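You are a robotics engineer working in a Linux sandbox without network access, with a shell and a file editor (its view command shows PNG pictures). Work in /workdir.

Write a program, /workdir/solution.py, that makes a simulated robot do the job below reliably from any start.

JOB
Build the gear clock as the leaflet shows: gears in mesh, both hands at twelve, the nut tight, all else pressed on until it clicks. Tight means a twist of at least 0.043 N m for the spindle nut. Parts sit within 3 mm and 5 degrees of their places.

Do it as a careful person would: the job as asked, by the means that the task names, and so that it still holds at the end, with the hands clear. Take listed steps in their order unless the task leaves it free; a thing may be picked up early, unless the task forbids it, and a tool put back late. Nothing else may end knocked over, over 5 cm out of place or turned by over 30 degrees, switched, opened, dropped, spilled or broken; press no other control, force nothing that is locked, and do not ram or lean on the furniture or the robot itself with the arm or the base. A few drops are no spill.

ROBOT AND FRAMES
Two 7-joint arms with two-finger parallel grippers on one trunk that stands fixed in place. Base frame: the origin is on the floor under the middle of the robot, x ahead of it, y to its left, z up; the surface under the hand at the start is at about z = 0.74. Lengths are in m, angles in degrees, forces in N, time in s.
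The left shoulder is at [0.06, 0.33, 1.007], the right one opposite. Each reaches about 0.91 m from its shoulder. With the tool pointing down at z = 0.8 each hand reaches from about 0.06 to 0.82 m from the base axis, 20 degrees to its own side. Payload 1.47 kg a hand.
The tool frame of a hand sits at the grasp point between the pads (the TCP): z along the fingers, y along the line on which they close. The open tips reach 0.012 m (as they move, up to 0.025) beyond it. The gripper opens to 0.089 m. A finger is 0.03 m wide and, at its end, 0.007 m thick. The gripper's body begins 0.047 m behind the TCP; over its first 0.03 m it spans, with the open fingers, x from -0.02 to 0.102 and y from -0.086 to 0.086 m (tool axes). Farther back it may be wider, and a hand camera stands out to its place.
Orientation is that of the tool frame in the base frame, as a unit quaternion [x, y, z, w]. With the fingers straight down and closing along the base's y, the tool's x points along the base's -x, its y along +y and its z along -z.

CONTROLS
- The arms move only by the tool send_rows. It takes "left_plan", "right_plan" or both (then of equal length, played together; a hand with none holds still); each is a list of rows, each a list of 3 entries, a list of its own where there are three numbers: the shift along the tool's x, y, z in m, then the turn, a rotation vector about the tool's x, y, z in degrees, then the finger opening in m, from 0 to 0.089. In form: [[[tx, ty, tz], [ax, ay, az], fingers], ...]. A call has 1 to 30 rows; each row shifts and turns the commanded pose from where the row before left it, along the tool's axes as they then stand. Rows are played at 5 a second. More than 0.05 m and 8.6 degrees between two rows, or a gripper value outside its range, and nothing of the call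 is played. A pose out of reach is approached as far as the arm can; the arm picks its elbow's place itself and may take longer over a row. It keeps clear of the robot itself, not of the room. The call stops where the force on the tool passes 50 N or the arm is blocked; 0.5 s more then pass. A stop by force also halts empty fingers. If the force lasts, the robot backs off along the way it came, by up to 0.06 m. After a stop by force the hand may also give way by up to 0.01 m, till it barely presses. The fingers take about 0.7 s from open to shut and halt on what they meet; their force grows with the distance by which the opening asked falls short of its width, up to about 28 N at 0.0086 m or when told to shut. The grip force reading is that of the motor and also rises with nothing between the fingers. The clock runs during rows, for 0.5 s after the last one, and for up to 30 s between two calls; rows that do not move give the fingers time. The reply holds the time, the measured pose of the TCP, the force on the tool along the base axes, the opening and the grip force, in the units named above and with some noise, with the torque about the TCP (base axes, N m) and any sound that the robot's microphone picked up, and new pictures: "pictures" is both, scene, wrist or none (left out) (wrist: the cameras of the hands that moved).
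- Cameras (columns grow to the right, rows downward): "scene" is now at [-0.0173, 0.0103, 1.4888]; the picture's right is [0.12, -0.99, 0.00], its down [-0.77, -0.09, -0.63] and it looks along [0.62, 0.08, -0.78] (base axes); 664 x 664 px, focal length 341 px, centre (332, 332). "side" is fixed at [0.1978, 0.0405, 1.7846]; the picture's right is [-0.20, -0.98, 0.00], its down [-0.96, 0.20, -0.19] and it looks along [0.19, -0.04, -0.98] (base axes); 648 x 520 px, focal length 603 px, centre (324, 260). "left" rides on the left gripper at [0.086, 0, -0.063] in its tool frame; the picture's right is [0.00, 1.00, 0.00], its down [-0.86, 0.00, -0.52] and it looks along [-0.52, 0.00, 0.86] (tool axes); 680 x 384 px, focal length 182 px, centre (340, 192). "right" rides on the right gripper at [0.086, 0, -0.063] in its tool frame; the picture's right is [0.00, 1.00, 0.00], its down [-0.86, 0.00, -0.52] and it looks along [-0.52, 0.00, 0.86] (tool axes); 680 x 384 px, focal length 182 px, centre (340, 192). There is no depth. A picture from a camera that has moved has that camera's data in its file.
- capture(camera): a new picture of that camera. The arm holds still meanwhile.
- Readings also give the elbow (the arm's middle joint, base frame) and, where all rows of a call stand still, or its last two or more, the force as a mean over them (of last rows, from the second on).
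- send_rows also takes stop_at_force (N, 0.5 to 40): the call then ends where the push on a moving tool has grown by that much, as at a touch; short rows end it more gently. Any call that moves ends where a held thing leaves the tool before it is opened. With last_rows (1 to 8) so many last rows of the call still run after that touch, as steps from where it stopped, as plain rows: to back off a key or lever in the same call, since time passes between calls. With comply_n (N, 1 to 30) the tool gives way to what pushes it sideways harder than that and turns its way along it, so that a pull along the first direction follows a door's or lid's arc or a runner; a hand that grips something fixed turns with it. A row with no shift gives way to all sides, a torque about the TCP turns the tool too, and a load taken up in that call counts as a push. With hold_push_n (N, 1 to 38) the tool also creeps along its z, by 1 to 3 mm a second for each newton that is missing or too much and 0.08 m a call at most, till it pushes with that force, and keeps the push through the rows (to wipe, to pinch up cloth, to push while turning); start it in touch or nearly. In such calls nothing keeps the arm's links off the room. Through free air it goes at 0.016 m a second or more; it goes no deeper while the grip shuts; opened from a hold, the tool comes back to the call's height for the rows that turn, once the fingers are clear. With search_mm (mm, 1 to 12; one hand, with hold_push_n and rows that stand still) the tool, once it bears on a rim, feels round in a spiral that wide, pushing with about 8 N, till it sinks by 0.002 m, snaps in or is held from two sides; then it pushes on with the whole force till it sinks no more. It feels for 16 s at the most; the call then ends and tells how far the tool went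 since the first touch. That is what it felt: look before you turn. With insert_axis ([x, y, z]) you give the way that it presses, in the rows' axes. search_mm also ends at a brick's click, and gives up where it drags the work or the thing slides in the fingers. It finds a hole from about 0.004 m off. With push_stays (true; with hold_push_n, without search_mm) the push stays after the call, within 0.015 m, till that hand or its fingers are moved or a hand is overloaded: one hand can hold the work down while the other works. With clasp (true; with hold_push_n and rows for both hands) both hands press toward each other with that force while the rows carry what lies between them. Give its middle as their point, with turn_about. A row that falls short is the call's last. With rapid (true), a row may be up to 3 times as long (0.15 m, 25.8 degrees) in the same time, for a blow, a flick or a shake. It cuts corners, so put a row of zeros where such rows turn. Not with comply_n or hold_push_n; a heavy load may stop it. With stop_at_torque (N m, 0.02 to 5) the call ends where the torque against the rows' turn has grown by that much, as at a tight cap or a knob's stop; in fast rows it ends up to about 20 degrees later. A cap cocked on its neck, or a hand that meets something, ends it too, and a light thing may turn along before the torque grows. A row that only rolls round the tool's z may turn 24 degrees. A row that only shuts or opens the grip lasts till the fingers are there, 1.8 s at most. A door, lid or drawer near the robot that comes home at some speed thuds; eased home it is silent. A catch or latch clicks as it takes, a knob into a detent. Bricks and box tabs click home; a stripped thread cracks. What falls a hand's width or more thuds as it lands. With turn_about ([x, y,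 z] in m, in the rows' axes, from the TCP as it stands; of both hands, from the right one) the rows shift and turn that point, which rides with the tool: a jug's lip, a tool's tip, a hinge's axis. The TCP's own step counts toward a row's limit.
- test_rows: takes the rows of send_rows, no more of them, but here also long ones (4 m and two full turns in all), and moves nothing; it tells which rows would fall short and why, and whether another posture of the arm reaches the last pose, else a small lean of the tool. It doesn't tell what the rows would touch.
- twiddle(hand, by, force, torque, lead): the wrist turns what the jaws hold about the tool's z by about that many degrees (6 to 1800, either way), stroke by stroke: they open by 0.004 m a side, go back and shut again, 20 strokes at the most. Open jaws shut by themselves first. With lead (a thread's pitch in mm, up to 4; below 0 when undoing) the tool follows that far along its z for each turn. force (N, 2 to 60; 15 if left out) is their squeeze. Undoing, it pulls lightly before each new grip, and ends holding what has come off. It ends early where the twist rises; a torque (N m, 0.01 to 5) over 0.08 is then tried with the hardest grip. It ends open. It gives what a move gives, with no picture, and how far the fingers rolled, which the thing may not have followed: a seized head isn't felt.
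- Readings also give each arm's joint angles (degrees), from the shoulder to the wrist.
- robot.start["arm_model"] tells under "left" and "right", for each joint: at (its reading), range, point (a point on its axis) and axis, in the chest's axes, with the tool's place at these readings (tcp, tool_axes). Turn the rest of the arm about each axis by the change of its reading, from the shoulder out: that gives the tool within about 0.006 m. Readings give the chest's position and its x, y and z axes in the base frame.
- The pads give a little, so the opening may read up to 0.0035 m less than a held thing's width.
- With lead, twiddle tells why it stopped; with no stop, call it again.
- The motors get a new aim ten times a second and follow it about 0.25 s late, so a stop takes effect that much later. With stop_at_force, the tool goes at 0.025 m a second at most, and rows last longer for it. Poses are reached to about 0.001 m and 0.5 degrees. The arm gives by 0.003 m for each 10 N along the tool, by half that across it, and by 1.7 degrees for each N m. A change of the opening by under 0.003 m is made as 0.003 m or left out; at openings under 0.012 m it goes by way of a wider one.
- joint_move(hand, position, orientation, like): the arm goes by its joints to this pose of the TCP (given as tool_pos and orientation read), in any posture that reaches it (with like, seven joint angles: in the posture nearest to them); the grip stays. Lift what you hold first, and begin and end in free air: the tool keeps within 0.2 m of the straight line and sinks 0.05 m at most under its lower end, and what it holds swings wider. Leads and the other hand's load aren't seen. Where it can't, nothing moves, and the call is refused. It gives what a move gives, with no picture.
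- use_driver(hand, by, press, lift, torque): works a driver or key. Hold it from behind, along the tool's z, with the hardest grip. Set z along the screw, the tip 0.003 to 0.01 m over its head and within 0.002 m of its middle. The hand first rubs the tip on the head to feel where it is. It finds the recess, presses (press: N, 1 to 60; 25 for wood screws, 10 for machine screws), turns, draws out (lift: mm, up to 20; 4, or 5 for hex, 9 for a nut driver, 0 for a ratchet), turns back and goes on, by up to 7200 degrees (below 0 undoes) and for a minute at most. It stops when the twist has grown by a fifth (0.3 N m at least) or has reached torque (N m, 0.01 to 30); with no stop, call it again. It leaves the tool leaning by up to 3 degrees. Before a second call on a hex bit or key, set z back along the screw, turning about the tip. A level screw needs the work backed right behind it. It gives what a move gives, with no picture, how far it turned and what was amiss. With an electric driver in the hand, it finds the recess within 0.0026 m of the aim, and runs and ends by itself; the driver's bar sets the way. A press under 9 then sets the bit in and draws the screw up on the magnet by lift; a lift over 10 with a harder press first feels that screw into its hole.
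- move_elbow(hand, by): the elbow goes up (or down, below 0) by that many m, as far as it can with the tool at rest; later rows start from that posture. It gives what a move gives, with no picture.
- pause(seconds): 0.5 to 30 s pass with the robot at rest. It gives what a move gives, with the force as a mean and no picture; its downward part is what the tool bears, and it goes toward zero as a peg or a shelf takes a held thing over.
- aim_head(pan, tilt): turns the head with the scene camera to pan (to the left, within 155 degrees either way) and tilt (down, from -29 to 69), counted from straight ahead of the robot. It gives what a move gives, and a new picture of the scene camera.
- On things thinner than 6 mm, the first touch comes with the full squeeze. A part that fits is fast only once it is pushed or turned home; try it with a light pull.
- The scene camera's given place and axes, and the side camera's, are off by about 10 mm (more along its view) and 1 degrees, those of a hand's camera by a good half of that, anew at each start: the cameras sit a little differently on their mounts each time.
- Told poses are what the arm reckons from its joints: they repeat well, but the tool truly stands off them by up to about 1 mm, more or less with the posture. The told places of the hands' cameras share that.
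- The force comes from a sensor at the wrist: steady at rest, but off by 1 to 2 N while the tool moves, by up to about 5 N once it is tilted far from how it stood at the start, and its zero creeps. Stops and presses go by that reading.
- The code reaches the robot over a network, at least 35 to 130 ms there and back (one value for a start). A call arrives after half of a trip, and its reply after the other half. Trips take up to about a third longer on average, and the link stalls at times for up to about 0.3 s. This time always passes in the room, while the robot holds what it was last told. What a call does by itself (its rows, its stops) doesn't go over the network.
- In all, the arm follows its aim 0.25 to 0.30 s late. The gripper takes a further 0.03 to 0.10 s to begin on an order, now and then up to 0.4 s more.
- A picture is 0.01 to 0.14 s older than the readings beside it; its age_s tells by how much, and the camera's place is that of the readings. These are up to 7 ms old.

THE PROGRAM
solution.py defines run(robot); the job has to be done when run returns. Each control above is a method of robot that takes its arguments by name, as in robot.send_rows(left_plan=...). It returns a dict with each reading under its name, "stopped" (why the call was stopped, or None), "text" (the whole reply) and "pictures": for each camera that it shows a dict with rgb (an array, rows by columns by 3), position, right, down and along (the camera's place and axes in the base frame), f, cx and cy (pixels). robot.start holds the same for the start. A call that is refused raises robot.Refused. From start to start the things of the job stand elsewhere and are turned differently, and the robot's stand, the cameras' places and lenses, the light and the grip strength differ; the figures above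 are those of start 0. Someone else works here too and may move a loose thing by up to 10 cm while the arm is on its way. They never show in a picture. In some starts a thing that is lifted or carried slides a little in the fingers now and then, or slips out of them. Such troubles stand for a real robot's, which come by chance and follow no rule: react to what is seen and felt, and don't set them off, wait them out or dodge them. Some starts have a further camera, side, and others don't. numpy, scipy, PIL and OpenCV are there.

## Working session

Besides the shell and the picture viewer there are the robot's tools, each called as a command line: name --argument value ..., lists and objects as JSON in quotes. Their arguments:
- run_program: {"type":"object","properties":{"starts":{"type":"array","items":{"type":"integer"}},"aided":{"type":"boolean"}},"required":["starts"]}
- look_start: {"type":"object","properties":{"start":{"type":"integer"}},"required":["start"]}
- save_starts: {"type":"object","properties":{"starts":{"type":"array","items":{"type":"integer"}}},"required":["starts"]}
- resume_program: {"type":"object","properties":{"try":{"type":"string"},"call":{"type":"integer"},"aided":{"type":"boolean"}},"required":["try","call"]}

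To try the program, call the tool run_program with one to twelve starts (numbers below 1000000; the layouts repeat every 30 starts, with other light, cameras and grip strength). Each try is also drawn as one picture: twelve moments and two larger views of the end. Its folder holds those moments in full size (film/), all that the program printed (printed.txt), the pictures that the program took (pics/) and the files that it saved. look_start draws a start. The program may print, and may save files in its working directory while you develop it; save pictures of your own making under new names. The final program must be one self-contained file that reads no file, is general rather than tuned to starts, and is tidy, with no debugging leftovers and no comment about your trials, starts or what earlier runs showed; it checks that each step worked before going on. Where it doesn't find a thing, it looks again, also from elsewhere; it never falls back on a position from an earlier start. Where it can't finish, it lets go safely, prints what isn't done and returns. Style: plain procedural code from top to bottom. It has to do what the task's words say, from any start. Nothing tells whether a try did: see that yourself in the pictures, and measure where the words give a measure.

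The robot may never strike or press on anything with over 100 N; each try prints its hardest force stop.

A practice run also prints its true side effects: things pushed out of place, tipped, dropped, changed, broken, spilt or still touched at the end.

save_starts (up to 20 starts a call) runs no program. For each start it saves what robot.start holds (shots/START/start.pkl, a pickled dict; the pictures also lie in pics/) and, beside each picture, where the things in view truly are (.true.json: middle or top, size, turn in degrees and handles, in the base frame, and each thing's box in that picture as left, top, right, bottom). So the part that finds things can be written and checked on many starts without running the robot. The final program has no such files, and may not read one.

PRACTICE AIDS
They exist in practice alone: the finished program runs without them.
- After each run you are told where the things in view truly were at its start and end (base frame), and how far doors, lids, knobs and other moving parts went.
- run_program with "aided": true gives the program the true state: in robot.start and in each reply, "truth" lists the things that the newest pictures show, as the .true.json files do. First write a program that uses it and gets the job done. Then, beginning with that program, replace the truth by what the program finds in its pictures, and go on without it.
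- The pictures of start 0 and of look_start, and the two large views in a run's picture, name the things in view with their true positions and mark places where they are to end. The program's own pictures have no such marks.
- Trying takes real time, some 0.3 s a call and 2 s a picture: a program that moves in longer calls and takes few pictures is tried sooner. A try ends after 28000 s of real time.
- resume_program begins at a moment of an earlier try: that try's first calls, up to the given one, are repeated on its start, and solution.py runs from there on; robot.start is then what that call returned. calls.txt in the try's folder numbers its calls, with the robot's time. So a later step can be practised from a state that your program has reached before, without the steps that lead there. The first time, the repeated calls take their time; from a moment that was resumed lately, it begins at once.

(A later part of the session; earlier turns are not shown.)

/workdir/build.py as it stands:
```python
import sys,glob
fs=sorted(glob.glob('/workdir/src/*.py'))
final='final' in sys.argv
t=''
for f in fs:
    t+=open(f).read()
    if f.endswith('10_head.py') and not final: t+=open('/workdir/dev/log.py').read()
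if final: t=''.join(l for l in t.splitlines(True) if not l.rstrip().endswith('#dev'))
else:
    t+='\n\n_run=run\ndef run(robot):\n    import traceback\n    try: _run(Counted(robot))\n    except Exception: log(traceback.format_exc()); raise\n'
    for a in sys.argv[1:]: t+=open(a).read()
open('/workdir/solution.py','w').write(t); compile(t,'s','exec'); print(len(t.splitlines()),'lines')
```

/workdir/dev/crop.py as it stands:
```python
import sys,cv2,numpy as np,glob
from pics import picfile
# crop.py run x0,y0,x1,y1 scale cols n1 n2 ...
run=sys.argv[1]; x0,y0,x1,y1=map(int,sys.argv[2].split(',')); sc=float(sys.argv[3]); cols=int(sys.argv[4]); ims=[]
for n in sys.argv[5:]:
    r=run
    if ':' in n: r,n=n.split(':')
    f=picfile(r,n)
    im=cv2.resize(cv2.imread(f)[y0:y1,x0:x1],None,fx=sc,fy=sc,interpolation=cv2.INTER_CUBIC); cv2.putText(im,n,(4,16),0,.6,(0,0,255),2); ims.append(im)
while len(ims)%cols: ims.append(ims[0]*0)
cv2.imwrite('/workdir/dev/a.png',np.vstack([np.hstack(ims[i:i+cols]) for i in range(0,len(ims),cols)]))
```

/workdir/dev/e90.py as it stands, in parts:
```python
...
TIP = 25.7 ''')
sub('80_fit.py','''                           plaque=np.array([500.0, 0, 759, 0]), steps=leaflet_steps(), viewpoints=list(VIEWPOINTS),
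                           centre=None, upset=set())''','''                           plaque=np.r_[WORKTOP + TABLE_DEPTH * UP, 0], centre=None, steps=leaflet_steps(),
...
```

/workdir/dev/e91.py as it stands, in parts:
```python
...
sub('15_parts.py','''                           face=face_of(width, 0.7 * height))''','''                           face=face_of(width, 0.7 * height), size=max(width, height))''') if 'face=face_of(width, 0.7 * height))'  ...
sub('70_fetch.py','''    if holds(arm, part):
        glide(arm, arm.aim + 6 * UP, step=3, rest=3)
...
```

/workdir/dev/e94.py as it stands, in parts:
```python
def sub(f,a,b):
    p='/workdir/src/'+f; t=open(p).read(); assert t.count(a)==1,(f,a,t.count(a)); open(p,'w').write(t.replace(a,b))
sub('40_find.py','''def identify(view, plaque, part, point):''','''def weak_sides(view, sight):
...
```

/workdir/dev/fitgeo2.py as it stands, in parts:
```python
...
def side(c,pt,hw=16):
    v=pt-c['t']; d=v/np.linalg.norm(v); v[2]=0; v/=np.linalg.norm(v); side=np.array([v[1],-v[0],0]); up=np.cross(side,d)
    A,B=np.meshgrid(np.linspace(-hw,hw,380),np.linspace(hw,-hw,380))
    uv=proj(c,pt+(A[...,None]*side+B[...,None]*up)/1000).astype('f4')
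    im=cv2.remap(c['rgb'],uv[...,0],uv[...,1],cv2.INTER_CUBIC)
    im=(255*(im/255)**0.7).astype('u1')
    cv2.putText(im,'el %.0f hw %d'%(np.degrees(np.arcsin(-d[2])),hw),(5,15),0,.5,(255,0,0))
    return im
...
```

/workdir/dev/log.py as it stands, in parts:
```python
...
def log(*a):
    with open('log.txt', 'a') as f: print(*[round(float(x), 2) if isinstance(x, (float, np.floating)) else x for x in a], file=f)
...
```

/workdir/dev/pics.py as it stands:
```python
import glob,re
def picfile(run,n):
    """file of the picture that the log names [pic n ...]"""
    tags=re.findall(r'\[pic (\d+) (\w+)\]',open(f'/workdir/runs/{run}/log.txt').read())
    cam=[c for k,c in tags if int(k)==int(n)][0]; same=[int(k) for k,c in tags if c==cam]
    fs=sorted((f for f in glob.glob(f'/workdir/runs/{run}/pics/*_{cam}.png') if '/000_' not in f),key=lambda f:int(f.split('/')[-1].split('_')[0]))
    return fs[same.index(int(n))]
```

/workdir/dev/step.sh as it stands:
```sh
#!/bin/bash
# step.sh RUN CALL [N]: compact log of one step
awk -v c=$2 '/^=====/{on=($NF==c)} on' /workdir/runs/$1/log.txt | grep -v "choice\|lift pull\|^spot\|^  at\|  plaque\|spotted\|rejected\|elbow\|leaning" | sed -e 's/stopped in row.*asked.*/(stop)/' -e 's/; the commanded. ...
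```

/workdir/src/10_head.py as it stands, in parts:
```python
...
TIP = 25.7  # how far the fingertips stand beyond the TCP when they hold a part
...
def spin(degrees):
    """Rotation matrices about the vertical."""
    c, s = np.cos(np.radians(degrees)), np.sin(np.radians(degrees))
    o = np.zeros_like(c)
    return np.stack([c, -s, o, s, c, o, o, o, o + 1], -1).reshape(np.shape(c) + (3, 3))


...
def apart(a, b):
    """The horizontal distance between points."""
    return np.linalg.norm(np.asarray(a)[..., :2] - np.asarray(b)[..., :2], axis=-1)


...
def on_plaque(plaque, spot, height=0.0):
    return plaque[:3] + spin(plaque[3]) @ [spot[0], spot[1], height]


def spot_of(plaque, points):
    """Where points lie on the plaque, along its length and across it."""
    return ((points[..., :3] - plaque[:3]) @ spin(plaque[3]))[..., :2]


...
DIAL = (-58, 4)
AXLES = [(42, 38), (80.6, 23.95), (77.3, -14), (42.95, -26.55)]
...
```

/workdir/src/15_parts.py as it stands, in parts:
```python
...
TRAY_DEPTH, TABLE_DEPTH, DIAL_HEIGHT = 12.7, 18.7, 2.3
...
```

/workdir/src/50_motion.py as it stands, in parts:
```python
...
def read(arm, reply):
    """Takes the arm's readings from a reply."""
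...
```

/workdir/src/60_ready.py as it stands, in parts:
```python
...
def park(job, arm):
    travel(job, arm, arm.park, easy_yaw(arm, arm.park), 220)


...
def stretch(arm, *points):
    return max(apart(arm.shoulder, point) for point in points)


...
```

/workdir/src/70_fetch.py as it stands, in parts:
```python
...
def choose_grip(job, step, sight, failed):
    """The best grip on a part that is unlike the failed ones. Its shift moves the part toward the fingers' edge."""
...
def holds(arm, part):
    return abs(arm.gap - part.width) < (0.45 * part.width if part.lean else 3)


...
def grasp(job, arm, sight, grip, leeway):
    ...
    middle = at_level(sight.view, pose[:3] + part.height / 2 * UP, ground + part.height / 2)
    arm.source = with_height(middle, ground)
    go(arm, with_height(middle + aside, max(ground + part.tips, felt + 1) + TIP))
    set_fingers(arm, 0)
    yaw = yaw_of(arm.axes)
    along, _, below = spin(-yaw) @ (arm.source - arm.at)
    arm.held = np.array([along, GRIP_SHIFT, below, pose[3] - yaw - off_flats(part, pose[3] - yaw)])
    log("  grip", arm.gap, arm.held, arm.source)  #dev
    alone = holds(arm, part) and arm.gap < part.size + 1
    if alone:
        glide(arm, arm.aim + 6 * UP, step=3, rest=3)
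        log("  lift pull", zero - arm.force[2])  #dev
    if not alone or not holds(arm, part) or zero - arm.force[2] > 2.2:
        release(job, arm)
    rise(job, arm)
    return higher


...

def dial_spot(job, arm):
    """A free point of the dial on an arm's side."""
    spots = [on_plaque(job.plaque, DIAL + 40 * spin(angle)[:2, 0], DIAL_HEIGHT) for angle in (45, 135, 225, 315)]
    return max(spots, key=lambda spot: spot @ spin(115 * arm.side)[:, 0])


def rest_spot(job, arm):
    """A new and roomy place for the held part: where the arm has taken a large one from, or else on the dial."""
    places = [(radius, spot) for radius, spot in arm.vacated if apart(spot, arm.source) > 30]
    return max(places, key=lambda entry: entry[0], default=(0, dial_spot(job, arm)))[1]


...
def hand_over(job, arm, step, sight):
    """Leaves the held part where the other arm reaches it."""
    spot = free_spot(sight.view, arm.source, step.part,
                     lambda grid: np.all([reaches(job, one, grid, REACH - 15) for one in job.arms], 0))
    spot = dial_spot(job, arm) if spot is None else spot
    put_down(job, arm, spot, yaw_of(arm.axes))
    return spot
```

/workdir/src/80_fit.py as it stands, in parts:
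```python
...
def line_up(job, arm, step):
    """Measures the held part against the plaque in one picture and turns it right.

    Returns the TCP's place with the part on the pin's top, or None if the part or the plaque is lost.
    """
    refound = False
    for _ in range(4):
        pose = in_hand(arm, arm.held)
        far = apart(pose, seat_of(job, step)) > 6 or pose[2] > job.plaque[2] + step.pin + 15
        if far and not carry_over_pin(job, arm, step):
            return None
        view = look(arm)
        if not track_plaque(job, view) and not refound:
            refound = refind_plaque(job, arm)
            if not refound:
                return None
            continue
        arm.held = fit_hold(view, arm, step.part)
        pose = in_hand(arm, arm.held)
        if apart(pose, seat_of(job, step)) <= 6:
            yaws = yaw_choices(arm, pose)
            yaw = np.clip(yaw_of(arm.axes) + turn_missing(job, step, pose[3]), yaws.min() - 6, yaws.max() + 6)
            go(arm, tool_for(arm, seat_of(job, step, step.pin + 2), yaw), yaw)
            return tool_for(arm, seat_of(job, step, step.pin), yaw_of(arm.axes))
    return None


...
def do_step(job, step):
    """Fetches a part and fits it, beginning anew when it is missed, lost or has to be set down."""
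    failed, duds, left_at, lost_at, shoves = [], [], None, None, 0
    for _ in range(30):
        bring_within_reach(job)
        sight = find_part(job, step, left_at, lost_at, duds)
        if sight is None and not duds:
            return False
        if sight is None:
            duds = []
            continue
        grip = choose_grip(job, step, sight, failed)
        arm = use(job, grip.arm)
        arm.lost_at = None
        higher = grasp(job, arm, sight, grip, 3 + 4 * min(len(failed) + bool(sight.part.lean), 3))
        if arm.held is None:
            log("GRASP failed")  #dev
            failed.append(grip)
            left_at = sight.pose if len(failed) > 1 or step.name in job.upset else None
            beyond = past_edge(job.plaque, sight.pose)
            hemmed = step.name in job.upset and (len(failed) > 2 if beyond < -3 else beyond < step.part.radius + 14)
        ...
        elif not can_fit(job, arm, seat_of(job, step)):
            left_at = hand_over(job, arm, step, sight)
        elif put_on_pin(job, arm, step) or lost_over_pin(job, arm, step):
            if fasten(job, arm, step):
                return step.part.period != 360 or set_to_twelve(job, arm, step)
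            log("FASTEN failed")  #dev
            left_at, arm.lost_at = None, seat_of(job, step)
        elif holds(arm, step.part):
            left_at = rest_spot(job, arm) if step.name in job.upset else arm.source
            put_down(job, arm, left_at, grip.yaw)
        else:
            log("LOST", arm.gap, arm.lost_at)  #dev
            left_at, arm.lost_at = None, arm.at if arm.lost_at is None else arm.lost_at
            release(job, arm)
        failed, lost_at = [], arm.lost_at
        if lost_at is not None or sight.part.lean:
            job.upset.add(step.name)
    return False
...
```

```bash
cd /workdir && awk '/^=====/{on=($NF==1013)} on' runs/049_start87/log.txt | grep -n "" | sed -n '25,125p' | cut -c1-150 | grep -v "  plaque\|choice"
```

```text
25:   spotted [422.01 115.71 745.19 270.41] 0.19 62
26:   spotted [455.5  116.86 745.19 198.78] 0.06 62
27:   spotted [484.17 -63.55 757.89  -0.  ] 0.57 72
28:   spotted [486.17 -67.95 757.89 186.77] 0.49 62
29:   spotted [526.8  -74.01 757.89   0.  ] 0.19 0
30:   spotted [530.74 -65.47 757.89 158.74] 0.24 62
31:   spotted [509.33 -61.99 757.89 115.24] 0.24 62
32:  [pic 1048 right]
33:  at [562.8, -74.1, 812.2, np.float64(-7.566976023504554), 88.8] lean -41.18
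34:   identify [484.2  -64.34 762.89   0.  ] 0.73 72 [1.73 1.77 1.59 1.55]
35:   closed 1.22
37:  felt 14.31 yaw -67.94 shift 10.5
38:GRASP failed
39:  [pic 1056 right]
40:  at [563.1, -74.80000000000001, 811.9, np.float64(-8.024374273710876), 88.4] lean -44.19
41:   identify [484.08 -64.32 762.89   0.  ] 0.74 72 [1.73 1.79 1.6  1.59]
42:   closed 1.24
44:  felt 4.31 yaw -11.93 shift 0
45:  grip 12.8 [ -0.28   0.6  -31.01  12.06] [484.08 -64.32 757.89]
46:  lift pull 0.5
47:PUT DOWN [ 521.39 -245.44  744.6 ] -11.93
48:  [pic 1072 right]
49:  at [591.0, -285.2, 812.3000000000001, np.float64(-29.5454479190386), 88.8] lean -27.1
50:   identify [ 522.53 -246.68  750.19   -0.  ] 0.81 0 [1.61 1.45 1.53 1.5 ]
51:   closed 1.39
53:  felt -0.69 yaw -36.79 shift 0
54:  grip 14.0 [ -0.17   0.6  -27.5   36.62] [ 522.58 -246.7   744.5 ]
55:  lift pull 0.2
56:  [pic 1084 right]
57:  at [497.2, 22.5, 819.4, np.float64(-1.0315222201087966), 14.0] lean -56.31
59:  held [  3.1    0.5  -27.5   36.62] change [ 3.27 -0.1   0.   -0.  ] score 0.62
60:  GAUGE 0.88
61:  [pic 1090 right]
62:  at [493.8, 26.5, 820.6999999999999, np.float64(-1.0315222201087966), 14.0] lean -56.68
64:  held [  2.09   0.11 -26.62  36.62] change [-0.13 -0.39 -0.   -0.  ] score 0.65
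65:  sunk -0.91 foot 30.91 xy err [0.14 0.47]
66:  pull 0.1
67:  sunk -0.81 foot 30.81 xy err [-0.37  0.66]
68:  pull 0.1
69:  sunk -1.01 foot 31.01 xy err [0.94 0.28]
70:  pull -0.2
71:  sunk -0.61 foot 30.61 xy err [-0.56  0.35]
72:  pull 0.0
73:  sunk -0.71 foot 30.71 xy err [-0.45 -0.24]
74:  pull 0.4
75:  sunk -1.01 foot 31.01 xy err [1.04 0.28]
76:  pull -0.4
77:  sunk -0.81 foot 30.81 xy err [ 0.55 -0.53]
78:  pull -0.1
79:  [pic 1116 right]
80:  at [495.09999999999997, 22.599999999999998, 819.6, np.float64(-1.0315222201087966), 14.0] lean -57.06
82:  held [  1.66   0.04 -26.62  36.62] change [-0.43 -0.07 -0.   -0.  ] score 0.56
83:  sunk -0.92 foot 30.92 xy err [0.36 0.36]
84:  pull -0.3
85:  sunk -0.52 foot 30.52 xy err [-0.83 -0.36]
86:  pull 0.2
87:  sunk -0.82 foot 30.82 xy err [ 1.06 -0.02]
88:  pull 0.2
89:  sunk -0.82 foot 30.82 xy err [-0.05  1.06]
90:  pull 0.0
91:  sunk -0.62 foot 30.62 xy err [-0.72 -0.66]
92:  pull 0.0
93:  sunk -0.72 foot 30.72 xy err [1.15 0.68]
94:  pull 0.1
95:  sunk -0.92 foot 30.92 xy err [ 0.58 -0.73]
96:  pull 0.2
97:  [pic 1149 right]
98:  at [495.5, 22.3, 819.1, np.float64(-1.030944249209757), 14.0] lean -59.1
100:  held [  2.18   0.03 -26.62  36.62] change [ 0.52 -0.01 -0.   -0.  ] score 0.5
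101:  sunk -0.89 foot 30.89 xy err [0.65 0.72]
102:  pull 0.0
103:  sunk 0.01 foot 29.99 xy err [-1.45  0.68]
104:  pull -0.1
105:  sunk -0.59 foot 30.59 xy err [ 1.46 -0.17]
106:  pull -0.1
107:  sunk -0.69 foot 30.69 xy err [-0.06  1.1 ]
108:  pull -0.1
109:  sunk -0.29 foot 30.29 xy err [-1.42 -1.02]
110:  pull 0.2
111:  sunk -0.39 foot 30.39 xy err [-0.36  1.1 ]
112:  pull -0.1
113:  sunk -0.69 foot 30.69 xy err [ 1.28 -0.97]
114:  pull 0.1
115:  [pic 1186 right]
116:  at [495.7, 21.8, 819.2, np.float64(-1.030944249209757), 14.0] lean -59.55
118:  held [  2.12  -0.06 -26.62  36.62] change [-0.06 -0.08  0.   -0.  ] score 0.57
119:  sunk -0.63 foot 30.63 xy err [-0.15  0.63]
120:  pull 0.1
121:  sunk -0.53 foot 30.53 xy err [-1.85  0.5 ]
122:  pull -0.2
123:  sunk -0.83 foot 30.83 xy err [1.65 0.86]
124:  pull 0.2
125:  sunk -0.43 foot 30.43 xy err [-1.07  1.61]
```

```bash
cd /workdir/dev && python3 crop.py 049_start87 260,60,420,260 3 3 1084 1090 1116 1149 1186 1072 && grep -n "\[pic 32[0-9][0-9]" ../runs/049_start87/log.txt | tail -8
```

```text
1918:  [pic 3224 right]
1931:  [pic 3228 right]
1934:  [pic 3232 right]
1943:  [pic 3248 right]
1953:  [pic 3266 right]
1961:  [pic 3278 right]
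1966:  [pic 3284 right]
1970:  [pic 3294 right]
```

View /workdir/dev/a.png

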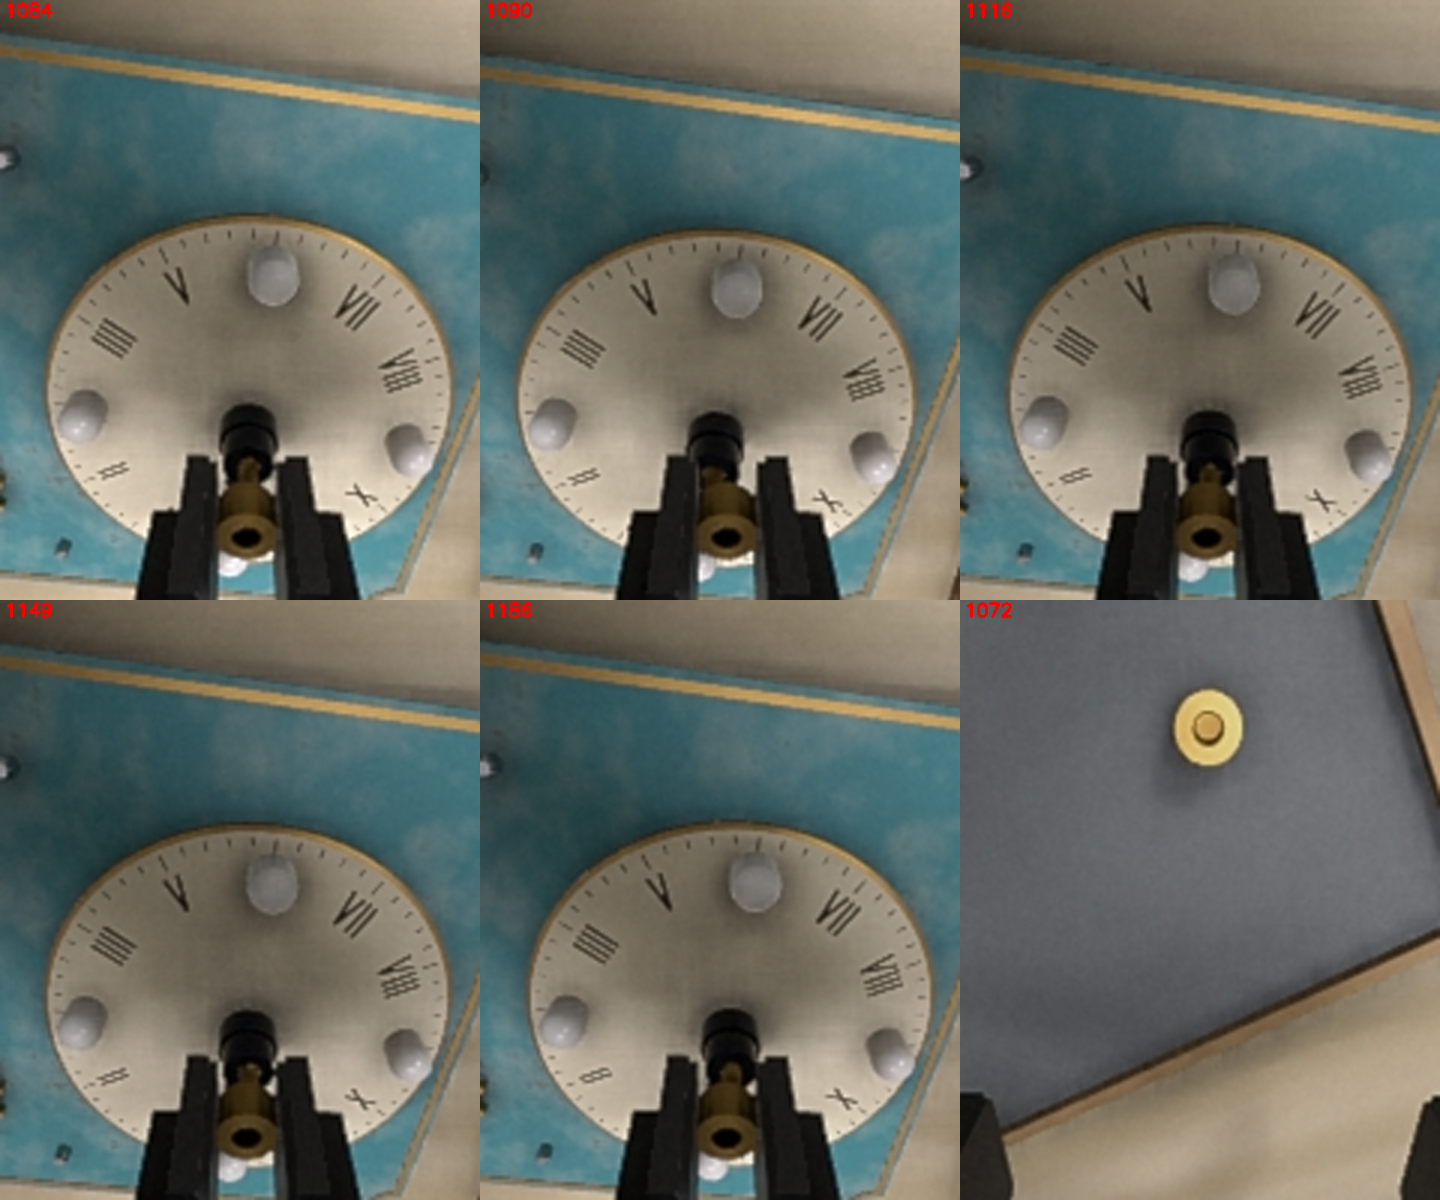

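```bash
cd /workdir && W=200 dev/step.sh 049_start85 965 70; grep -n "TEST DROP pearl" runs/049_start85/log.txt; W=900 dev/step.sh 049_start85 624 20 | cut -c1-260
```

```text
===== pearl call 965| survey (0, -270) right WARY
972  identify [ 454.08 -427. 746.85 49.08] 0.64 62| closed 0.83| felt -1.15 yaw -79.83 shift -10.5| grip 15.6 [-10. 0.6 -27.7 128.85] [ 454.12 -427.05 745.7 ] X
983  identify [ 453.37 -427.4 746.85 50.52] 0.69 62| closed 0.93| felt 16.05 yaw -120.91 shift -10.5 X
991  identify [ 453.4 -427.24 746.85 50.36] 0.65 62| closed 0.9| felt 16.35 yaw -40.88 shift -10.5 X
999  identify [ 453.43 -427.36 746.85 50.58] 0.69 62| closed 0.99| felt -1.15 yaw -76.9 shift -10.5| grip 15.6 [-10.44 0.6 -28. 127.25] [ 453.47 -427.42 745.7 ] X
1010  identify [ 452.97 -427.4 746.85 51.74] 0.68 62| closed 0.96| felt -1.15 yaw -87.92 shift -10.5| grip 15.6 [-10.45 0.6 -27.9 139.47] [ 453.01 -427.46 745.7 ] X
1021  identify [ 453.08 -428.33 740.85 50.56] 0.77 62| closed 1.26| felt 15.35 yaw -120.05 shift -10.5 X
1033  identify none [ 456.99 -345.1 751.85 269.31] 0.11
1041  identify [ 521.72 -344.59 751.85 -0. ] 0.47 72| closed 0.24| doubtful
1045  identify none [ 458.95 -347.62 751.85 0. ] 0.23| survey (0, -270) right WARY
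1051  identify none [ 546.66 -337.35 746.85 179.17] 0.21
1055  identify none [ 428.76 -241.39 751.85 59.55] 0.16
1060  identify [ 594.31 -487.95 740.85 1.68] 0.26 62| closed -0.1| doubtful| survey (0, 60) right WARY
1068  identify [524.69 4.47 766.85 186.07] 0.26 62| closed 0.11| doubtful
1072  identify [523.81 -66.36 761.85 209.6 ] 0.32 62| closed 0.13| doubtful
1076  identify [435.78 -17.06 755.85 60.83] 0.25 62| closed 0.11| doubtful
1080  identify none [364.95 84.44 751.85 89.49] 0.21| survey (0, 270) left WARY
1090  identify none [502.1 20.39 755.85 -24.38] 0.22
1095  identify none [544.49 310.64 746.85 183.2 ] 0.13
1100  identify none [470.49 19.7 761.85 209.64] 0.21
1105  identify [590.66 309.69 751.85 -0.85] 0.27 62| closed -0.09| doubtful| survey (0, -60) right WARY
1113  identify none [ 545.57 -292.66 740.85 0. ] 0.21
1117  identify none [ 576.47 -188.86 753.55 -72.19] 0.18
1121  identify [456.99 -72.7 755.85 -14.19] 0.15 62| closed -0.05| doubtful
1125  identify none [ 573.25 -163.98 759.55 252.93] 0.09| survey (-90, 170) left WARY
1135  identify [491.8 -77.14 755.85 0. ] 0.39 0| closed 0.42
1139  identify none [450.93 7.73 761.85 33.1 ] 0.23
1143  identify [534.16 -24.44 755.85 -0. ] 0.36 0| closed 0.45
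1147  identify none [438.19 -13.7 766.85 258.41] 0.17| survey (-90, -170) right WARY
1156  identify none [ 468.68 -228.81 740.85 268.11] 0.18
1160  identify none [ 464.81 -353.17 740.85 133.64] 0.09
1164  identify none [ 540.67 -352.31 746.85 -2.19] 0.23
1168  identify none [ 503.66 -169.11 753.55 87.73] 0.15| survey (70, 220) left WARY
1177  identify [441.22 -35.11 755.85 -0. ] 0.41 0| closed 0.51
1181  identify none [495.37 60.62 746.85 191.23] 0.13
1185  identify none [439.18 -13.71 766.85 257.15] 0.16
1189  identify none [542.54 83.24 751.85 31.66] 0.19| survey (70, -220) right WARY
1198  identify none [ 457.24 -350.63 751.85 -0. ] 0.01
1202  identify [ 659.85 -341.67 746.85 -95.25] 0.28 62| closed 0.03| doubtful
1206  identify [ 594.69 -259.8 740.85 90.73] 0.29 62| closed -0.07| doubtful| survey (-70, 380) left WARY
1214  identify none [284.65 215.34 751.85 -87.34] 0.17
1219  identify none [547.3 400.72 751.85 0. ] 0.13
1224  identify none [284.93 236.08 751.85 270.43] 0.16| survey (-70, -380) right WARY
1231  identify none [ 347.18 -361.13 740.85 266.73] 0.13
1235  identify [ 522.58 -400.64 751.85 0. ] 0.06 0| closed 0.06| doubtful
1239  identify [ 366.57 -488.18 740.85 87.29] 0.26 62| closed -0.1| doubtful
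1243  identify none [ 452.68 -357.23 746.85 147.95] 0.05| survey (70, 390) left WARY
1250  identify none [589.57 197.98 740.85 257.73] 0.17
1254  identify [677.99 353.55 751.85 31.59] 0.27 62| closed 0.17| doubtful
1258  identify none [592.04 310.28 751.85 -1.34] 0.24
1262  identify none [484.27 310.52 751.85 -2.35] 0.16| survey (70, -390) right WARY
1269  identify [ 662.54 -353.56 740.85 164.69] 0.33 62| closed 0.12| doubtful
1273  identify none [ 606.15 -371.26 740.85 -78.46] 0.12
1277  identify none [ 443.57 -486.96 740.85 -89.96] 0.22| survey (-120, 0) right WARY
1285  identify none [236.96 -16.57 751.85 89.34] 0.03
1290  identify [450.19 -65.97 755.85 124.25] 0.26 62| closed -0.02| doubtful
1295  identify none [ 213.34 -251.53 746.85 -89.93] 0.01| survey (70, 0) right WARY
1302  identify [450.35 -65.95 766.85 124.71] 0.3 62| closed 0.04| doubtful
1306  identify none [508.72 -75.68 766.85 38. ] 0.23
1310  identify [ 700.44 -107. 751.85 257.08] 0.28 62| closed 0.09| doubtful
1314  identify [439.2 -51.34 766.85 -49.31] 0.3 62| closed 0.13| doubtful| survey (0, -270) right | survey (0, 60) right | survey (0, 270) left | survey (0, -60) right | survey (-90, 170) left | surve
1372  identify [ 521.95 -344.29 751.85 -0. ] 0.42 72| closed 0.2| felt -1.15 yaw -43.77 shift 10.5| grip 14.0 [ 11.08 0.6 -27.7 43.79] [ 522.02 -344.34 745.7 ]|TIP OVER [461.91 -59.88 761.85] -89.86 [
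1389  identify [455.73 -60.39 755.85 155.58] 0.26 62| closed 0.31| felt -0.55 yaw -18.73 shift 0| grip 9.0 [ 0.01 0.6 -27.9 174.11] [455.74 -60.4 761.3 ]|PUT DOWN [417.57 129.46 746.6 ] -218.5
1405  identify none [419.7 128.62 751.85 149.24] 0.22
1413  identify none [470.67 83. 740.85 30.14] 0.11
1417  identify none [449.96 100.72 746.85 62.59] 0.03
1421  identify none [462.23 130.22 740.85 180. ] 0.02
1425  identify none [457.13 160.44 740.85 144.78] 0.01
1433  identify none [418.88 129.91 740.85 243.29] 0.22
1437  identify none [408.45 139.26 746.85 -33.61] 0.07
488:TEST DROP pearl [552.   17.6 832.9]
635:TEST DROP pearl [ 451.8 -225.6  834.6]
715:TEST DROP pearl [ 414.5 -324.1  835.1]
3623:TEST DROP pearl [490.2  40.8 835. ]
===== pearl call 624| survey (0, 60) right | survey (0, 270) left | survey (0, -270) right | felt -0.69 yaw -42.67 shift 0| grip 12.1 [ 0.51 0.6 -27.8 42.56] [ 403.32 -346.31 745.6 ]|TEST DROP pearl [552. 17.6 832.9]|LOST 0.0 [552. 17.6 832.9]
657  identify [482.61 -15.13 755.29 175.66] 0.41 62| closed 0.41| felt 0.41 yaw -91.31 shift 10.5| grip 14.0 [ 10.74 0.6 -27.8 266.96] [482.57 -15.13 761.7 ]|PUT DOWN [417.57 129.46 746.6 ] -311.35
674  identify [416.6 129.77 746.29 -60.71] 0.83 62| closed 1.41| felt 0.01 yaw -56.8 shift 10.5| grip 12.1 [ 10.12 0.6 -27.6 -3.84] [416.6 129.77 746.3 ]| !! None stopped in row 14 (right hand): the held thing left the tool|TIP OVER [461.77 -60.23 761.29] -89.
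692  identify none [454.69 -68.51 761.29 -36.75] 0.21
700  identify [ 498.58 -123.93 758.99 13.47] 0.63 62| closed 0.8| felt 4.21 yaw 1.17 shift 0| !! None stopped in row 1 (right hand): the force on the tool passed its limit at 50 N (the readings are from | grip 0.0 [ -1.74 0.6 -35.91 12.55] [ 498.58 -123.93 758
711  identify [ 496.21 -123.67 752.99 3.9 ] 0.8 62| closed 1.32| felt 15.01 yaw -85.69 shift 0 X
719  identify [ 496.43 -123.85 752.99 4.19] 0.81 62| closed 1.35| felt 5.01 yaw -0.72 shift -10.5| grip 10.9 [-10.86 0.6 -31.81 5.22] [ 496.43 -123.85 758.99]|PUT DOWN [417.57 129.46 746.6 ] -49.61
735  identify [419.06 130.36 746.29 -48.84] 0.83 62| closed 1.38| felt 0.11 yaw -48.95 shift 10.5| grip 11.7 [ 10.4 0.6 -27.7 0.19] [419.06 130.36 746.4 ]|TIP OVER [461.77 -60.23 761.29] -89.89 [-0.58 0.56 0.83] [ 0.07 0.12 -0.22] [-11.9, 18.4, 23.6, 134.8, 80
753  identify [463.22 -65.85 755.29 0. ] 0.37 0| closed 0.41| felt 0.41 yaw -1.77 shift 0| grip 11.7 [ 0.09 0.6 -27.9 1.6 ] [463.18 -65.83 761.7 ]| held [ -1.47 0.39 -27.9 1.6 ] change [-1.56 -0.21 -0. 0. ] score 0.69| GAUGE -0.74| held [ -1.27 0.19 -28.64 1.6
```

```bash
cd /workdir && cat > dev/e95.py <<'E'
def sub(f,a,b):
    p='/workdir/src/'+f; t=open(p).read(); assert t.count(a)==1,(f,a,t.count(a)); open(p,'w').write(t.replace(a,b))
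sub('70_fetch.py','''    alone = holds(arm, part) and arm.gap < part.size + 1
''','''    by_gear = apart(spot_of(job.plaque, arm.at), AXLES).min() < 25
    alone = holds(arm, part) and not (by_gear and arm.gap > part.size + 1)
''')
sub('70_fetch.py','''def dial_spot(job, arm):
    """A free point of the dial on an arm's side."""
    spots = [on_plaque(job.plaque, DIAL + 40 * spin(angle)[:2, 0], DIAL_HEIGHT) for angle in (45, 135, 225, 315)]
    return max(spots, key=lambda spot: spot @ spin(115 * arm.side)[:, 0])
''','''def dial_spots(job):
    return [on_plaque(job.plaque, DIAL + 40 * spin(angle)[:2, 0], DIAL_HEIGHT) for angle in (45, 135, 225, 315)]


def dial_spot(job, arm):
    """A free point of the dial on an arm's side."""
    return max(dial_spots(job), key=lambda spot: spot @ spin(115 * arm.side)[:, 0])
''')
sub('70_fetch.py','''    spot = dial_spot(job, arm) if spot is None else spot
''','''    if spot is None:
        spots = dial_spots(job) + [spot for one in job.arms for _, spot in one.vacated]
        spot = min(spots, key=lambda point: max(stretch(one, point) for one in job.arms))
''')
sub('80_fit.py','''    """Fetches a part and fits it, beginning anew when it is missed, lost or has to be set down."""
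    failed, duds, left_at, lost_at, shoves = [], [], None, None, 0
''','''    """Fetches a part and fits it, beginning anew when it is missed, lost or has to be set down.

    A part that has fallen and then won't go on its pin is taken to stand on its head.
    """
    failed, duds, left_at, lost_at, shoves, on_head = [], [], None, None, 0, False
''')
sub('80_fit.py','''        grip = choose_grip(job, step, sight, failed)
''','''        if on_head and not sight.part.lean:
            sight.part = step.part.fallen[0]
        grip = choose_grip(job, step, sight, failed)
''')
sub('80_fit.py','''            continue
        if step.name not in job.upset and past''','''            continue
        on_head = False
        if step.name not in job.upset and past''')
sub('80_fit.py','''            left_at = rest_spot(job, arm) if step.name in job.upset else arm.source
''','''            on_head = step.name in job.upset and bool(step.part.fallen)
            left_at = rest_spot(job, arm) if step.name in job.upset else arm.source
''')
E
python3 dev/e95.py; cat dev/res.py; W=220 dev/step.sh 049_start88 1851 40 | cut -c1-250
```

```text
"""res.py RUN CALL [body.py]: builds a solution.py that goes on from that call of that run."""
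import sys,re,subprocess,numpy as np,os
run,call=sys.argv[1],int(sys.argv[2]); L=open(f'/workdir/runs/{run}/log.txt').read().splitlines()
res={}; plaque=None; idx=-1; arm='left'
for l in L:
    m=re.match(r'  \[pic (\d+) (\w+)',l)
    if m:
        if int(m.group(1))>call: break
        arm=m.group(2)
    if l.startswith('====='):
        if int(l.split()[-1])>call: break
        idx+=1
    if l.startswith('RESULT'): res[l.split()[1]]=eval(l[l.index('['):])
    if l.startswith('  plaque') and float(l.split()[-1])>25: plaque=[float(x) for x in re.search(r'\[(.*?)\]',l).group(1).split()]
body=open(sys.argv[3]).read() if len(sys.argv)>3 else 'def body(job):\n    build(job)\n'
open('/workdir/dev/x_res.py','w').write(f'''
{body}
def run(robot):
    import traceback
    robot=Counted(robot); CALLS[0]={call}
    job=make_job(robot); job.plaque=np.array({plaque}); res={res}; job.centre=job.plaque[:2]
    for arm in job.arms:
        arm.mount=np.array(res[arm.name][4:10]); arm.white=np.array(res[arm.name][10:]); log("RESULT",arm.name,res[arm.name])
        if arm.name=="{arm}": job.arm=arm
        arm.park=np.array([420,job.plaque[1]+470*arm.side,job.plaque[2]+220])
    for s in job.steps[:{idx}]: s.done=True; s.yaw=0
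    job.index={idx}
    try: body(job)
    except Exception: log(traceback.format_exc()); raise
''')
os.chdir('/workdir'); subprocess.run(['python3','build.py','dev/x_res.py']); print('step',idx,arm,plaque)
===== teal rose call 1851| survey (0, -270) right | felt -0.04 yaw -29.08 shift 0| grip 28.1 [ 0.43 0.6 -32.55 29.07] [ 406.65 -256.84 745.65]|TEST DROP teal rose [405.9 -20. 832.9]|LOST 0.0 [405.9 -20. 832.9]
1877  identify none [414.28 17.96 758.39 -0. ] 0.12
1881  identify [430.96 -80.86 739.69 0. ] 0.37 72| closed 0.48| felt -5.33 yaw -77.11 shift 10.5| grip 30.0 [ 10.6 0.6 -27.34 76.93] [431.54 -80.88 740.36] X
1892  identify [435.82 -81.15 739.69 0. ] 0.4 72| closed 0.5| felt 12.05 yaw -109.49 shift 10.5 X
1900  identify [435.69 -80.87 739.69 0. ] 0.43 72| closed 0.55| felt -5.54 yaw -73.45 shift 10.5| grip 30.4 [ 10.33 0.6 -27.75 73.42] [436.02 -80.79 740.15] X
1911  identify [439.31 -79.56 745.69 0. ] 0.3 72| closed 0.4| felt 5.15 yaw 13.44 shift -10.5| grip 26.4 [-11.02 0.6 -31.91 -13.44] [439.31 -79.56 745.69]|PUT DOWN [ 406.35 -198.68 745.75] 13.44
1927  identify [ 407.9 -197.95 739.69 0. ] 0.5 72| closed 0.66| felt 0.02 yaw -120.21 shift 10.5| grip 26.7 [ 10.54 0.6 -27.59 120.1 ] [ 407.9 -197.95 745.71]|TIP OVER [465.48 13.74 760.69] -83.34 [ 0.16 -0.28 0.44] [-0.
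1945  identify [460.43 21.25 754.69 -0. ] 0.6 72| closed 0.92| felt 5.42 yaw -93.74 shift -10.5| grip 25.1 [-10.59 0.6 -32.31 93.56] [460.43 21.25 760.69]|PUT DOWN [ 406.35 -198.68 745.75] -93.74
1961  identify [ 400.19 -199.91 739.69 -0. ] 0.66 72| closed 1.08| felt 0.16 yaw 0.93 shift 10.5| grip 27.1 [ 10.39 0.6 -27.55 -0.8 ] [ 400.19 -199.91 745.85]|TIP OVER [465.48 13.74 760.69] -83.34 [-0.1 0.62 0.08] [-0.17
1979  identify [462.24 16.92 754.69 65.71] 0.26 62| closed 0.19| felt 23.11 yaw -24.22 shift 0 X
1987  identify none [466.85 24.9 760.69 -0. ] 0.11
1995  identify [466.53 28.9 754.69 -0. ] 0.65 72| closed 0.96| felt 0.52 yaw 21.44 shift 0| grip 28.4 [ 0.07 0.6 -27.49 -21.56] [466.49 28.91 761.21]|PUT DOWN [ 406.35 -198.68 745.75] 21.44
2011  identify [ 407.67 -195.2 739.69 -0. ] 0.76 72| closed 1.22| felt 0.16 yaw -95.81 shift 10.5| grip 28.7 [ 10.52 0.6 -28.25 95.51] [ 407.66 -195.21 745.85]| !! None stopped in row 16 (right hand): the arm was blocked
2029  identify none [457.09 18.87 754.69 64.16] 0.14
2038  identify [463.34 30.34 754.69 -0. ] 0.65 72| closed 0.95| felt 0.72 yaw 11.78 shift 0| grip 27.1 [ -0.1 0.6 -27.39 -11.82] [463.29 30.34 761.41]|PUT DOWN [ 406.35 -198.68 745.75] 11.78
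2054  identify [ 406.61 -196.7 739.69 -0. ] 0.74 72| closed 1.14| felt 0.06 yaw -95.96 shift 10.5| grip 26.7 [ 10.71 0.6 -27.35 96.16] [ 406.6 -196.7 745.75]| !! None stopped in row 16 (right hand): the arm was blocked|T
2072  identify none [464.51 21.58 754.69 0. ] 0.05
2081  identify [466.82 27.67 754.69 -0. ] 0.66 72| closed 0.99| felt 0.52 yaw 18.32 shift 0| grip 29.0 [ 0.26 0.6 -27.59 -18.19] [466.78 27.68 761.21]|PUT DOWN [ 406.35 -198.68 745.75] 18.32
2097  identify [ 404.65 -195.27 739.69 -0. ] 0.78 72| closed 1.26| felt -0.04 yaw -94.65 shift 10.5| grip 28.7 [ 10.32 0.6 -27.55 94.7 ] [ 404.66 -195.27 745.65]|TIP OVER [465.48 13.74 760.69] -83.34 [ 0.76 -0.08 0.67] [
2115  identify none [465.46 21.92 754.69 0. ] 0.08
2123  identify [467.61 27.7 754.69 -0. ] 0.64 72| closed 0.92| felt 0.62 yaw 21.27 shift 0| grip 27.7 [ -0.14 0.6 -27.39 -21.09] [467.56 27.71 761.31]|PUT DOWN [ 406.35 -198.68 745.75] 21.27
2139  identify [ 406.05 -196.25 739.69 -0. ] 0.74 72| closed 1.18| felt -0.04 yaw -96.87 shift 10.5| grip 26.7 [ 10.74 0.6 -27.65 97.06] [ 406.05 -196.25 745.65]| !! None stopped in row 16 (right hand): the arm was block
2157  identify none [463.49 21.73 760.69 -0. ] 0.08
2166  identify [465.3 26.77 754.69 -0. ] 0.64 72| closed 0.94| felt 0.72 yaw 15.36 shift 0| grip 28.7 [ -0.21 0.6 -27.39 -15.17] [465.24 26.78 761.41]|PUT DOWN [ 406.35 -198.68 745.75] 15.36
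2182  identify [ 407.11 -195.26 739.69 -0. ] 0.76 72| closed 1.18| felt 0.12 yaw -82.79 shift 10.5| grip 29.0 [ 10.56 0.6 -27.49 82.62] [ 407.11 -195.27 745.81]|TIP OVER [465.48 13.74 760.69] -83.34 [ 0.48 -0.3 0.52] [-0
2200  identify [464.81 18.29 754.69 88.27] 0.29 62| closed 0.22| felt 18.25 yaw 7.71 shift 0 X
2208  identify [461.91 20.87 760.69 62.67] 0.18 62| closed 0.07| felt 5.16 yaw 82.43 shift 10.5| !! None stopped in row 2 (left hand): the held thing left the tool| grip 0.0 [ 10.41 0.6 -31.81 -19.79] [461.91 20.87 760.6
2223  identify none [455.9 13.08 754.69 -0. ] -0.18
2231  identify [444.24 70.2 754.69 0. ] 0.58 72| closed 0.91| felt 0.82 yaw -31.83 shift 10.5| grip 28.4 [ 10.76 0.6 -26.89 31.91] [444.12 70.14 761.51]|TIP OVER [465.48 13.74 760.69] -83.34 [0.22 0.29 0.56] [ 0.26 0.12 
2254  identify [461.59 9.84 760.69 -74.21] 0.43 62| closed 0.38| felt 22.52 yaw -58.76 shift 10.5 X
2262  identify [461.37 8.41 754.69 -78.34] 0.46 62| closed 0.65| felt 0.66 yaw 15.14 shift -10.5| grip 20.1 [-10.26 0.6 -27.45 -93.51] [461.32 8.43 761.35]|PUT DOWN [ 406.35 -198.68 745.75] 33.78
2278  identify [ 405.41 -199.75 745.69 -88.89] 0.59 62| closed 0.69| felt 0.02 yaw -87.34 shift 10.5| grip 27.7 [ 10.65 0.6 -27.49 -1.89] [ 405.41 -199.75 745.71]|TIP OVER [465.48 13.74 760.69] -83.34 [ 0.02 -0.37 1.08] 
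2296  identify [464.44 8.02 754.69 -0. ] 0.5 0| closed 0.73| felt 11.71 yaw -92.11 shift 0 X
2304  identify [464.39 8.85 754.69 -0. ] 0.49 0| closed 0.69| felt 0.2 yaw 28.54 shift 0| grip 26.7 [ 0.4 0.6 -32.5 -28.24] [464.37 8.85 760.9 ]| held [ -0.17 -2.76 -32.51 -28.24] change [-0.58 -3.36 -0. -0. ] score 0.42
```

```bash
cd /workdir && awk '/^=====/{on=($NF==1851)} on' runs/049_start88/log.txt | grep -A1 -B1 "TIP OVER" | grep -v "lift pull\|^--" | cut -c1-260; echo; grep -h -c "TIP OVER" runs/049_*/log.txt; grep -h -c "arm was blocked" runs/049_*/log.txt runs/047_*/log.txt | tr '\n' ' '
```

```text
TIP OVER [465.48  13.74 760.69] -83.34 [ 0.16 -0.28  0.44] [-0.17  0.01 -0.08] [-50.0, 70.4, 71.9, 130.9, 24.1, 20.0, -117.9] [ 279.2 -514.1 1089.9]
   down at [  0.82 -12.74  31.91] 26.7
TIP OVER [465.48  13.74 760.69] -83.34 [-0.1   0.62  0.08] [-0.17  0.01 -0.08] [-42.6, 55.5, 65.6, 127.8, 53.0, 29.7, -137.5] [ 279.  -466.2 1155. ]
   down at [  0.92 -13.34  29.31] 27.1
   !! None stopped in row 16 (right hand): the arm was blocked; the commanded pose is now the measured one
TIP OVER [465.48  13.74 760.69] -83.34 [0. 0. 0.] [ 0.1  -4.7   0.21] [-51.6, 74.3, 72.4, 132.2, -1.2, 17.2, -95.6] [ 277.  -523.  1071.2]
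   down at [  1.32 -12.84  32.11] 28.7
   !! None stopped in row 16 (right hand): the arm was blocked; the commanded pose is now the measured one
TIP OVER [465.48  13.74 760.69] -83.34 [0. 0. 0.] [ 0.   -5.71 -0.12] [-51.5, 74.5, 72.5, 132.1, -5.1, 17.0, -92.2] [ 278.  -523.1 1069.9]
   down at [  1.32 -12.84  31.61] 26.7
TIP OVER [465.48  13.74 760.69] -83.34 [ 0.76 -0.08  0.67] [-0.17  0.01 -0.08] [-44.1, 57.9, 67.2, 128.2, 49.0, 27.8, -134.8] [ 280.  -476.  1145.1]
   down at [  1.62 -12.34  35.81] 25.1
   !! None stopped in row 16 (right hand): the arm was blocked; the commanded pose is now the measured one
TIP OVER [465.48  13.74 760.69] -83.34 [0. 0. 0.] [-0.   -4.87 -0.06] [-51.6, 74.6, 72.5, 131.9, -2.4, 17.3, -94.8] [ 277.  -523.9 1070.1]
   down at [  2.12 -13.24  31.51] 26.7
TIP OVER [465.48  13.74 760.69] -83.34 [ 0.48 -0.3   0.52] [-0.12 -0.04 -0.14] [-16.9, 33.5, 36.1, 125.0, 79.1, 53.6, -149.9] [ 257.9 -357.9 1227.8]
   down at [  1.92 -13.64  31.61] 29.0
TIP OVER [465.48  13.74 760.69] -83.34 [0.22 0.29 0.56] [ 0.26  0.12 -0.27] [-29.0, 40.4, 50.0, 125.4, 71.3, 44.9, -147.2] [ 268.  -399.  1208.2]
   down at [  0.92 -11.74  28.31] 28.4
TIP OVER [465.48  13.74 760.69] -83.34 [ 0.02 -0.37  1.08] [-0.21  0.16 -0.19] [-46.9, 63.3, 72.4, 132.3, 14.2, 15.8, -103.1] [ 280.1 -492.2 1125.1]
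   down at [ 0.42 -6.34 30.91] 27.7

17
14
7
13
18
0 0 0 0 3 0 0 0 0 0 0 0 0 
```

```bash
cd /workdir && cat > dev/b_nut.py <<'E'
def body(job):
    job.upset.add('nut'); s=job.steps[job.index]
    job.arms[1].vacated=[(6.9,np.array([523.2,-351.4,744.7])),(8.45,np.array([521.4,-245.4,744.6])),(7,np.array([519.3,-296.1,744.6]))]
    s.done=do_step(job,s); log('RESULT step',s.name,s.done)
E
python3 dev/res.py 049_start87 1072 dev/b_nut.py; sed -n '1070,1074p' runs/049_start87/calls.txt
```

```text
1844 lines
step 14 right [484.99, -33.92, 757.89, 262.36]
1070 1756.1 s send_rows
1071 1757.5 s send_rows
1072 1757.7 s capture
1073 1759.9 s send_rows
1074 1761.1 s send_rows
```

resume_program --try "049_start87" --call 1072

```text
start 87: the program ran to its end; ended at 2583 s after 506 calls; force stops 0; side effects: clock nut is still touched; picture: runs/050_start87/film.png
truly, at the start (base frame, m): clock plaque middle [0.485, -0.035, 0.764], turned -99.0 degrees; brass gear middle [0.418, 0.177, 0.752], turned 22.0 degrees; silver gear middle [0.416, 0.257, 0.752], turned -13.0 degrees; copper gear middle [0.498, 0.259, 0.752], turned 8.0 degrees; black gear middle [0.5, 0.177, 0.752], turned -20.0 degrees; red axle cap middle [0.4, 0.327, 0.752], turned -90.0 degrees; red axle cap middle [0.446, 0.327, 0.752], turned -90.0 degrees; red axle cap middle [0.492, 0.327, 0.752], turned -90.0 degrees; red axle cap middle [0.538, 0.327, 0.752], turned -90.0 degrees; hour pearl middle [0.402, -0.245, 0.753], turned -90.0 degrees; hour pearl middle [0.402, -0.297, 0.753], turned -90.0 degrees; hour pearl middle [0.402, -0.349, 0.753], turned -90.0 degrees; hour pearl middle [0.402, -0.401, 0.753], turned -90.0 degrees; cream rose stud middle [0.456, -0.299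, 0.756], turned -90.0 degrees; pink rose stud middle [0.456, -0.415, 0.756], turned -90.0 degrees; brown rose stud middle [0.456, -0.241, 0.756], turned -90.0 degrees
truly, at the end (base frame, m): clock plaque middle [0.485, -0.034, 0.764], turned -97.0 degrees; brass gear middle [0.517, -0.08, 0.766], turned 22.0 degrees; silver gear middle [0.498, -0.117, 0.766], turned -58.0 degrees; copper gear middle [0.461, -0.109, 0.766], turned -1.0 degrees; black gear middle [0.453, -0.073, 0.766], turned -21.0 degrees; red axle cap middle [0.453, -0.073, 0.779], turned -153.0 degrees; red axle cap middle [0.461, -0.109, 0.779], turned -125.0 degrees; red axle cap middle [0.498, -0.117, 0.779], turned 0.0 degrees; red axle cap middle [0.517, -0.08, 0.779], turned -127.0 degrees; hour pearl middle [0.542, 0.017, 0.768], turned 101.0 degrees; hour pearl middle [0.49, -0.023, 0.768], turned -72.0 degrees; hour pearl middle [0.449, 0.029, 0.768], turned 41.0 degrees; hour pearl middle [0.501, 0.07, 0.768], turned -2.0 degrees; cream rose stud middle [0.456, -0.299, 0.756], turned -90.0 degrees; pink rose stud middle [0.456, -0.415, 0.756], turned -90.0 degrees; brown rose stud middle [0.456, -0.241, 0.756], turned -90.0 degrees
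```

```bash
cd /workdir && grep "identify\|TIP\|PUT\|held\|RESULT\|twists\|GRASP\|touch:" runs/050_start87/log.txt | cut -c1-130 | tail -40
```

```text
RESULT left [484.2642222582378, -34.42337533840976, 757.9000275533667, 261.05571680786267, -6.025298692960222, 1.7502615096611032,
RESULT right [484.6010258555224, -35.777360429933935, 757.4999577686211, 261.1816816198969, -1.1855354034021066, 2.638382265622901
   identify none [597.21 368.36 739.19   0.  ] -0.01
   identify none [400.71 121.11 739.19 -50.01] -0.04
   identify [ 522.76 -246.22  750.19   -0.  ] 0.78 0 [1.57 1.37 1.49 1.42]
  held [  3.47   0.41 -27.5   43.79] change [ 3.17 -0.19 -0.   -0.  ] score 0.64
  held [  2.07   0.2  -26.36  43.79] change [-0.25 -0.21 -0.   -0.  ] score 0.62
  held [  2.29   0.06 -26.36  43.79] change [ 0.22 -0.15 -0.   -0.  ] score 0.58
  held [  1.75  -0.01 -26.36  43.79] change [-0.54 -0.07 -0.   -0.  ] score 0.58
  held [  2.31  -0.12 -26.36  43.79] change [ 0.56 -0.11 -0.   -0.  ] score 0.56
PUT DOWN [ 519.3 -296.1  744.6] -43.74
   identify [ 517.94 -294.56  750.03   -0.  ] 0.79 0 [1.56 1.43 1.48 1.45]
TIP OVER [465.03  -1.35 760.03] -86.06 [ 0.56 -0.22 -0.4 ] [-0.05 -0.26  0.  ] [-42.3, 48.5, 62.1, 129.5, 63.3, 34.2, -144.3] [ 26
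   identify [465.01 -10.74 765.03  -0.  ] 0.34 0 [1.31 0.76 1.22 0.75]
  held [  3.08   0.3  -28.2   20.87] change [ 2.94 -0.3  -0.   -0.  ] score 0.27
  held [  3.13   0.07 -28.17  20.87] change [ 0.08 -0.24 -0.   -0.  ] score 0.29
  held [  2.61  -0.15 -28.17  20.87] change [-0.51 -0.22 -0.   -0.  ] score 0.22
  touch: foot 18.59 gap 0.0 False
   identify [469.49  39.6  760.02 220.16] 0.62 62 [1.6  0.98 1.39 1.7 ]
TIP OVER [465.17  -1.11 760.02] -86.05 [0.59 0.39 0.51] [-0.29 -0.02 -0.01] [-35.1, 36.8, 58.7, 130.1, 66.4, 32.8, -138.7] [ 246.9
   identify [465.17  -7.89 760.02  -0.  ] 0.59 0 [1.88 1.33 1.5  1.56]
  held [  0.03   0.37 -28.2   16.55] change [-0.19 -0.23 -0.   -0.  ] score 0.59
  touch: foot 27.91 gap 0.0 False
   twists [0.06 0.07 0.07 0.07 0.1  0.07 0.09 0.05 0.02 0.06 0.05 0.05 0.   0.06 0.03] 14.0
   twists [0.13 0.11 0.11] 14.0
  touch: foot 23.08 gap 0.0 False
RESULT step nut True
```

```bash
cd /workdir && cat > dev/b_rose.py <<'E'
def body(job):
    job.upset.add('pink rose'); s=job.steps[job.index]
    job.arms[1].vacated=[(6,np.array([507,-89,745.6])),(6,np.array([504,-141,745.6])),(14.5,np.array([557,-146,745.6])),(14.5,np.array([549,-262,745.6]))]
    job.arms[0].vacated=[(26.5,np.array([507,321,745.6]))]
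    job.viewpoints.sort(key=lambda v:v!=(0,60))
    s.done=do_step(job,s); log('RESULT step',s.name,s.done); park(job,job.arm)
E
python3 dev/res.py 049_start84 2081 dev/b_rose.py
```

```text
1846 lines
step 16 left [610.36, 89.28, 757.86, 270.66]
```

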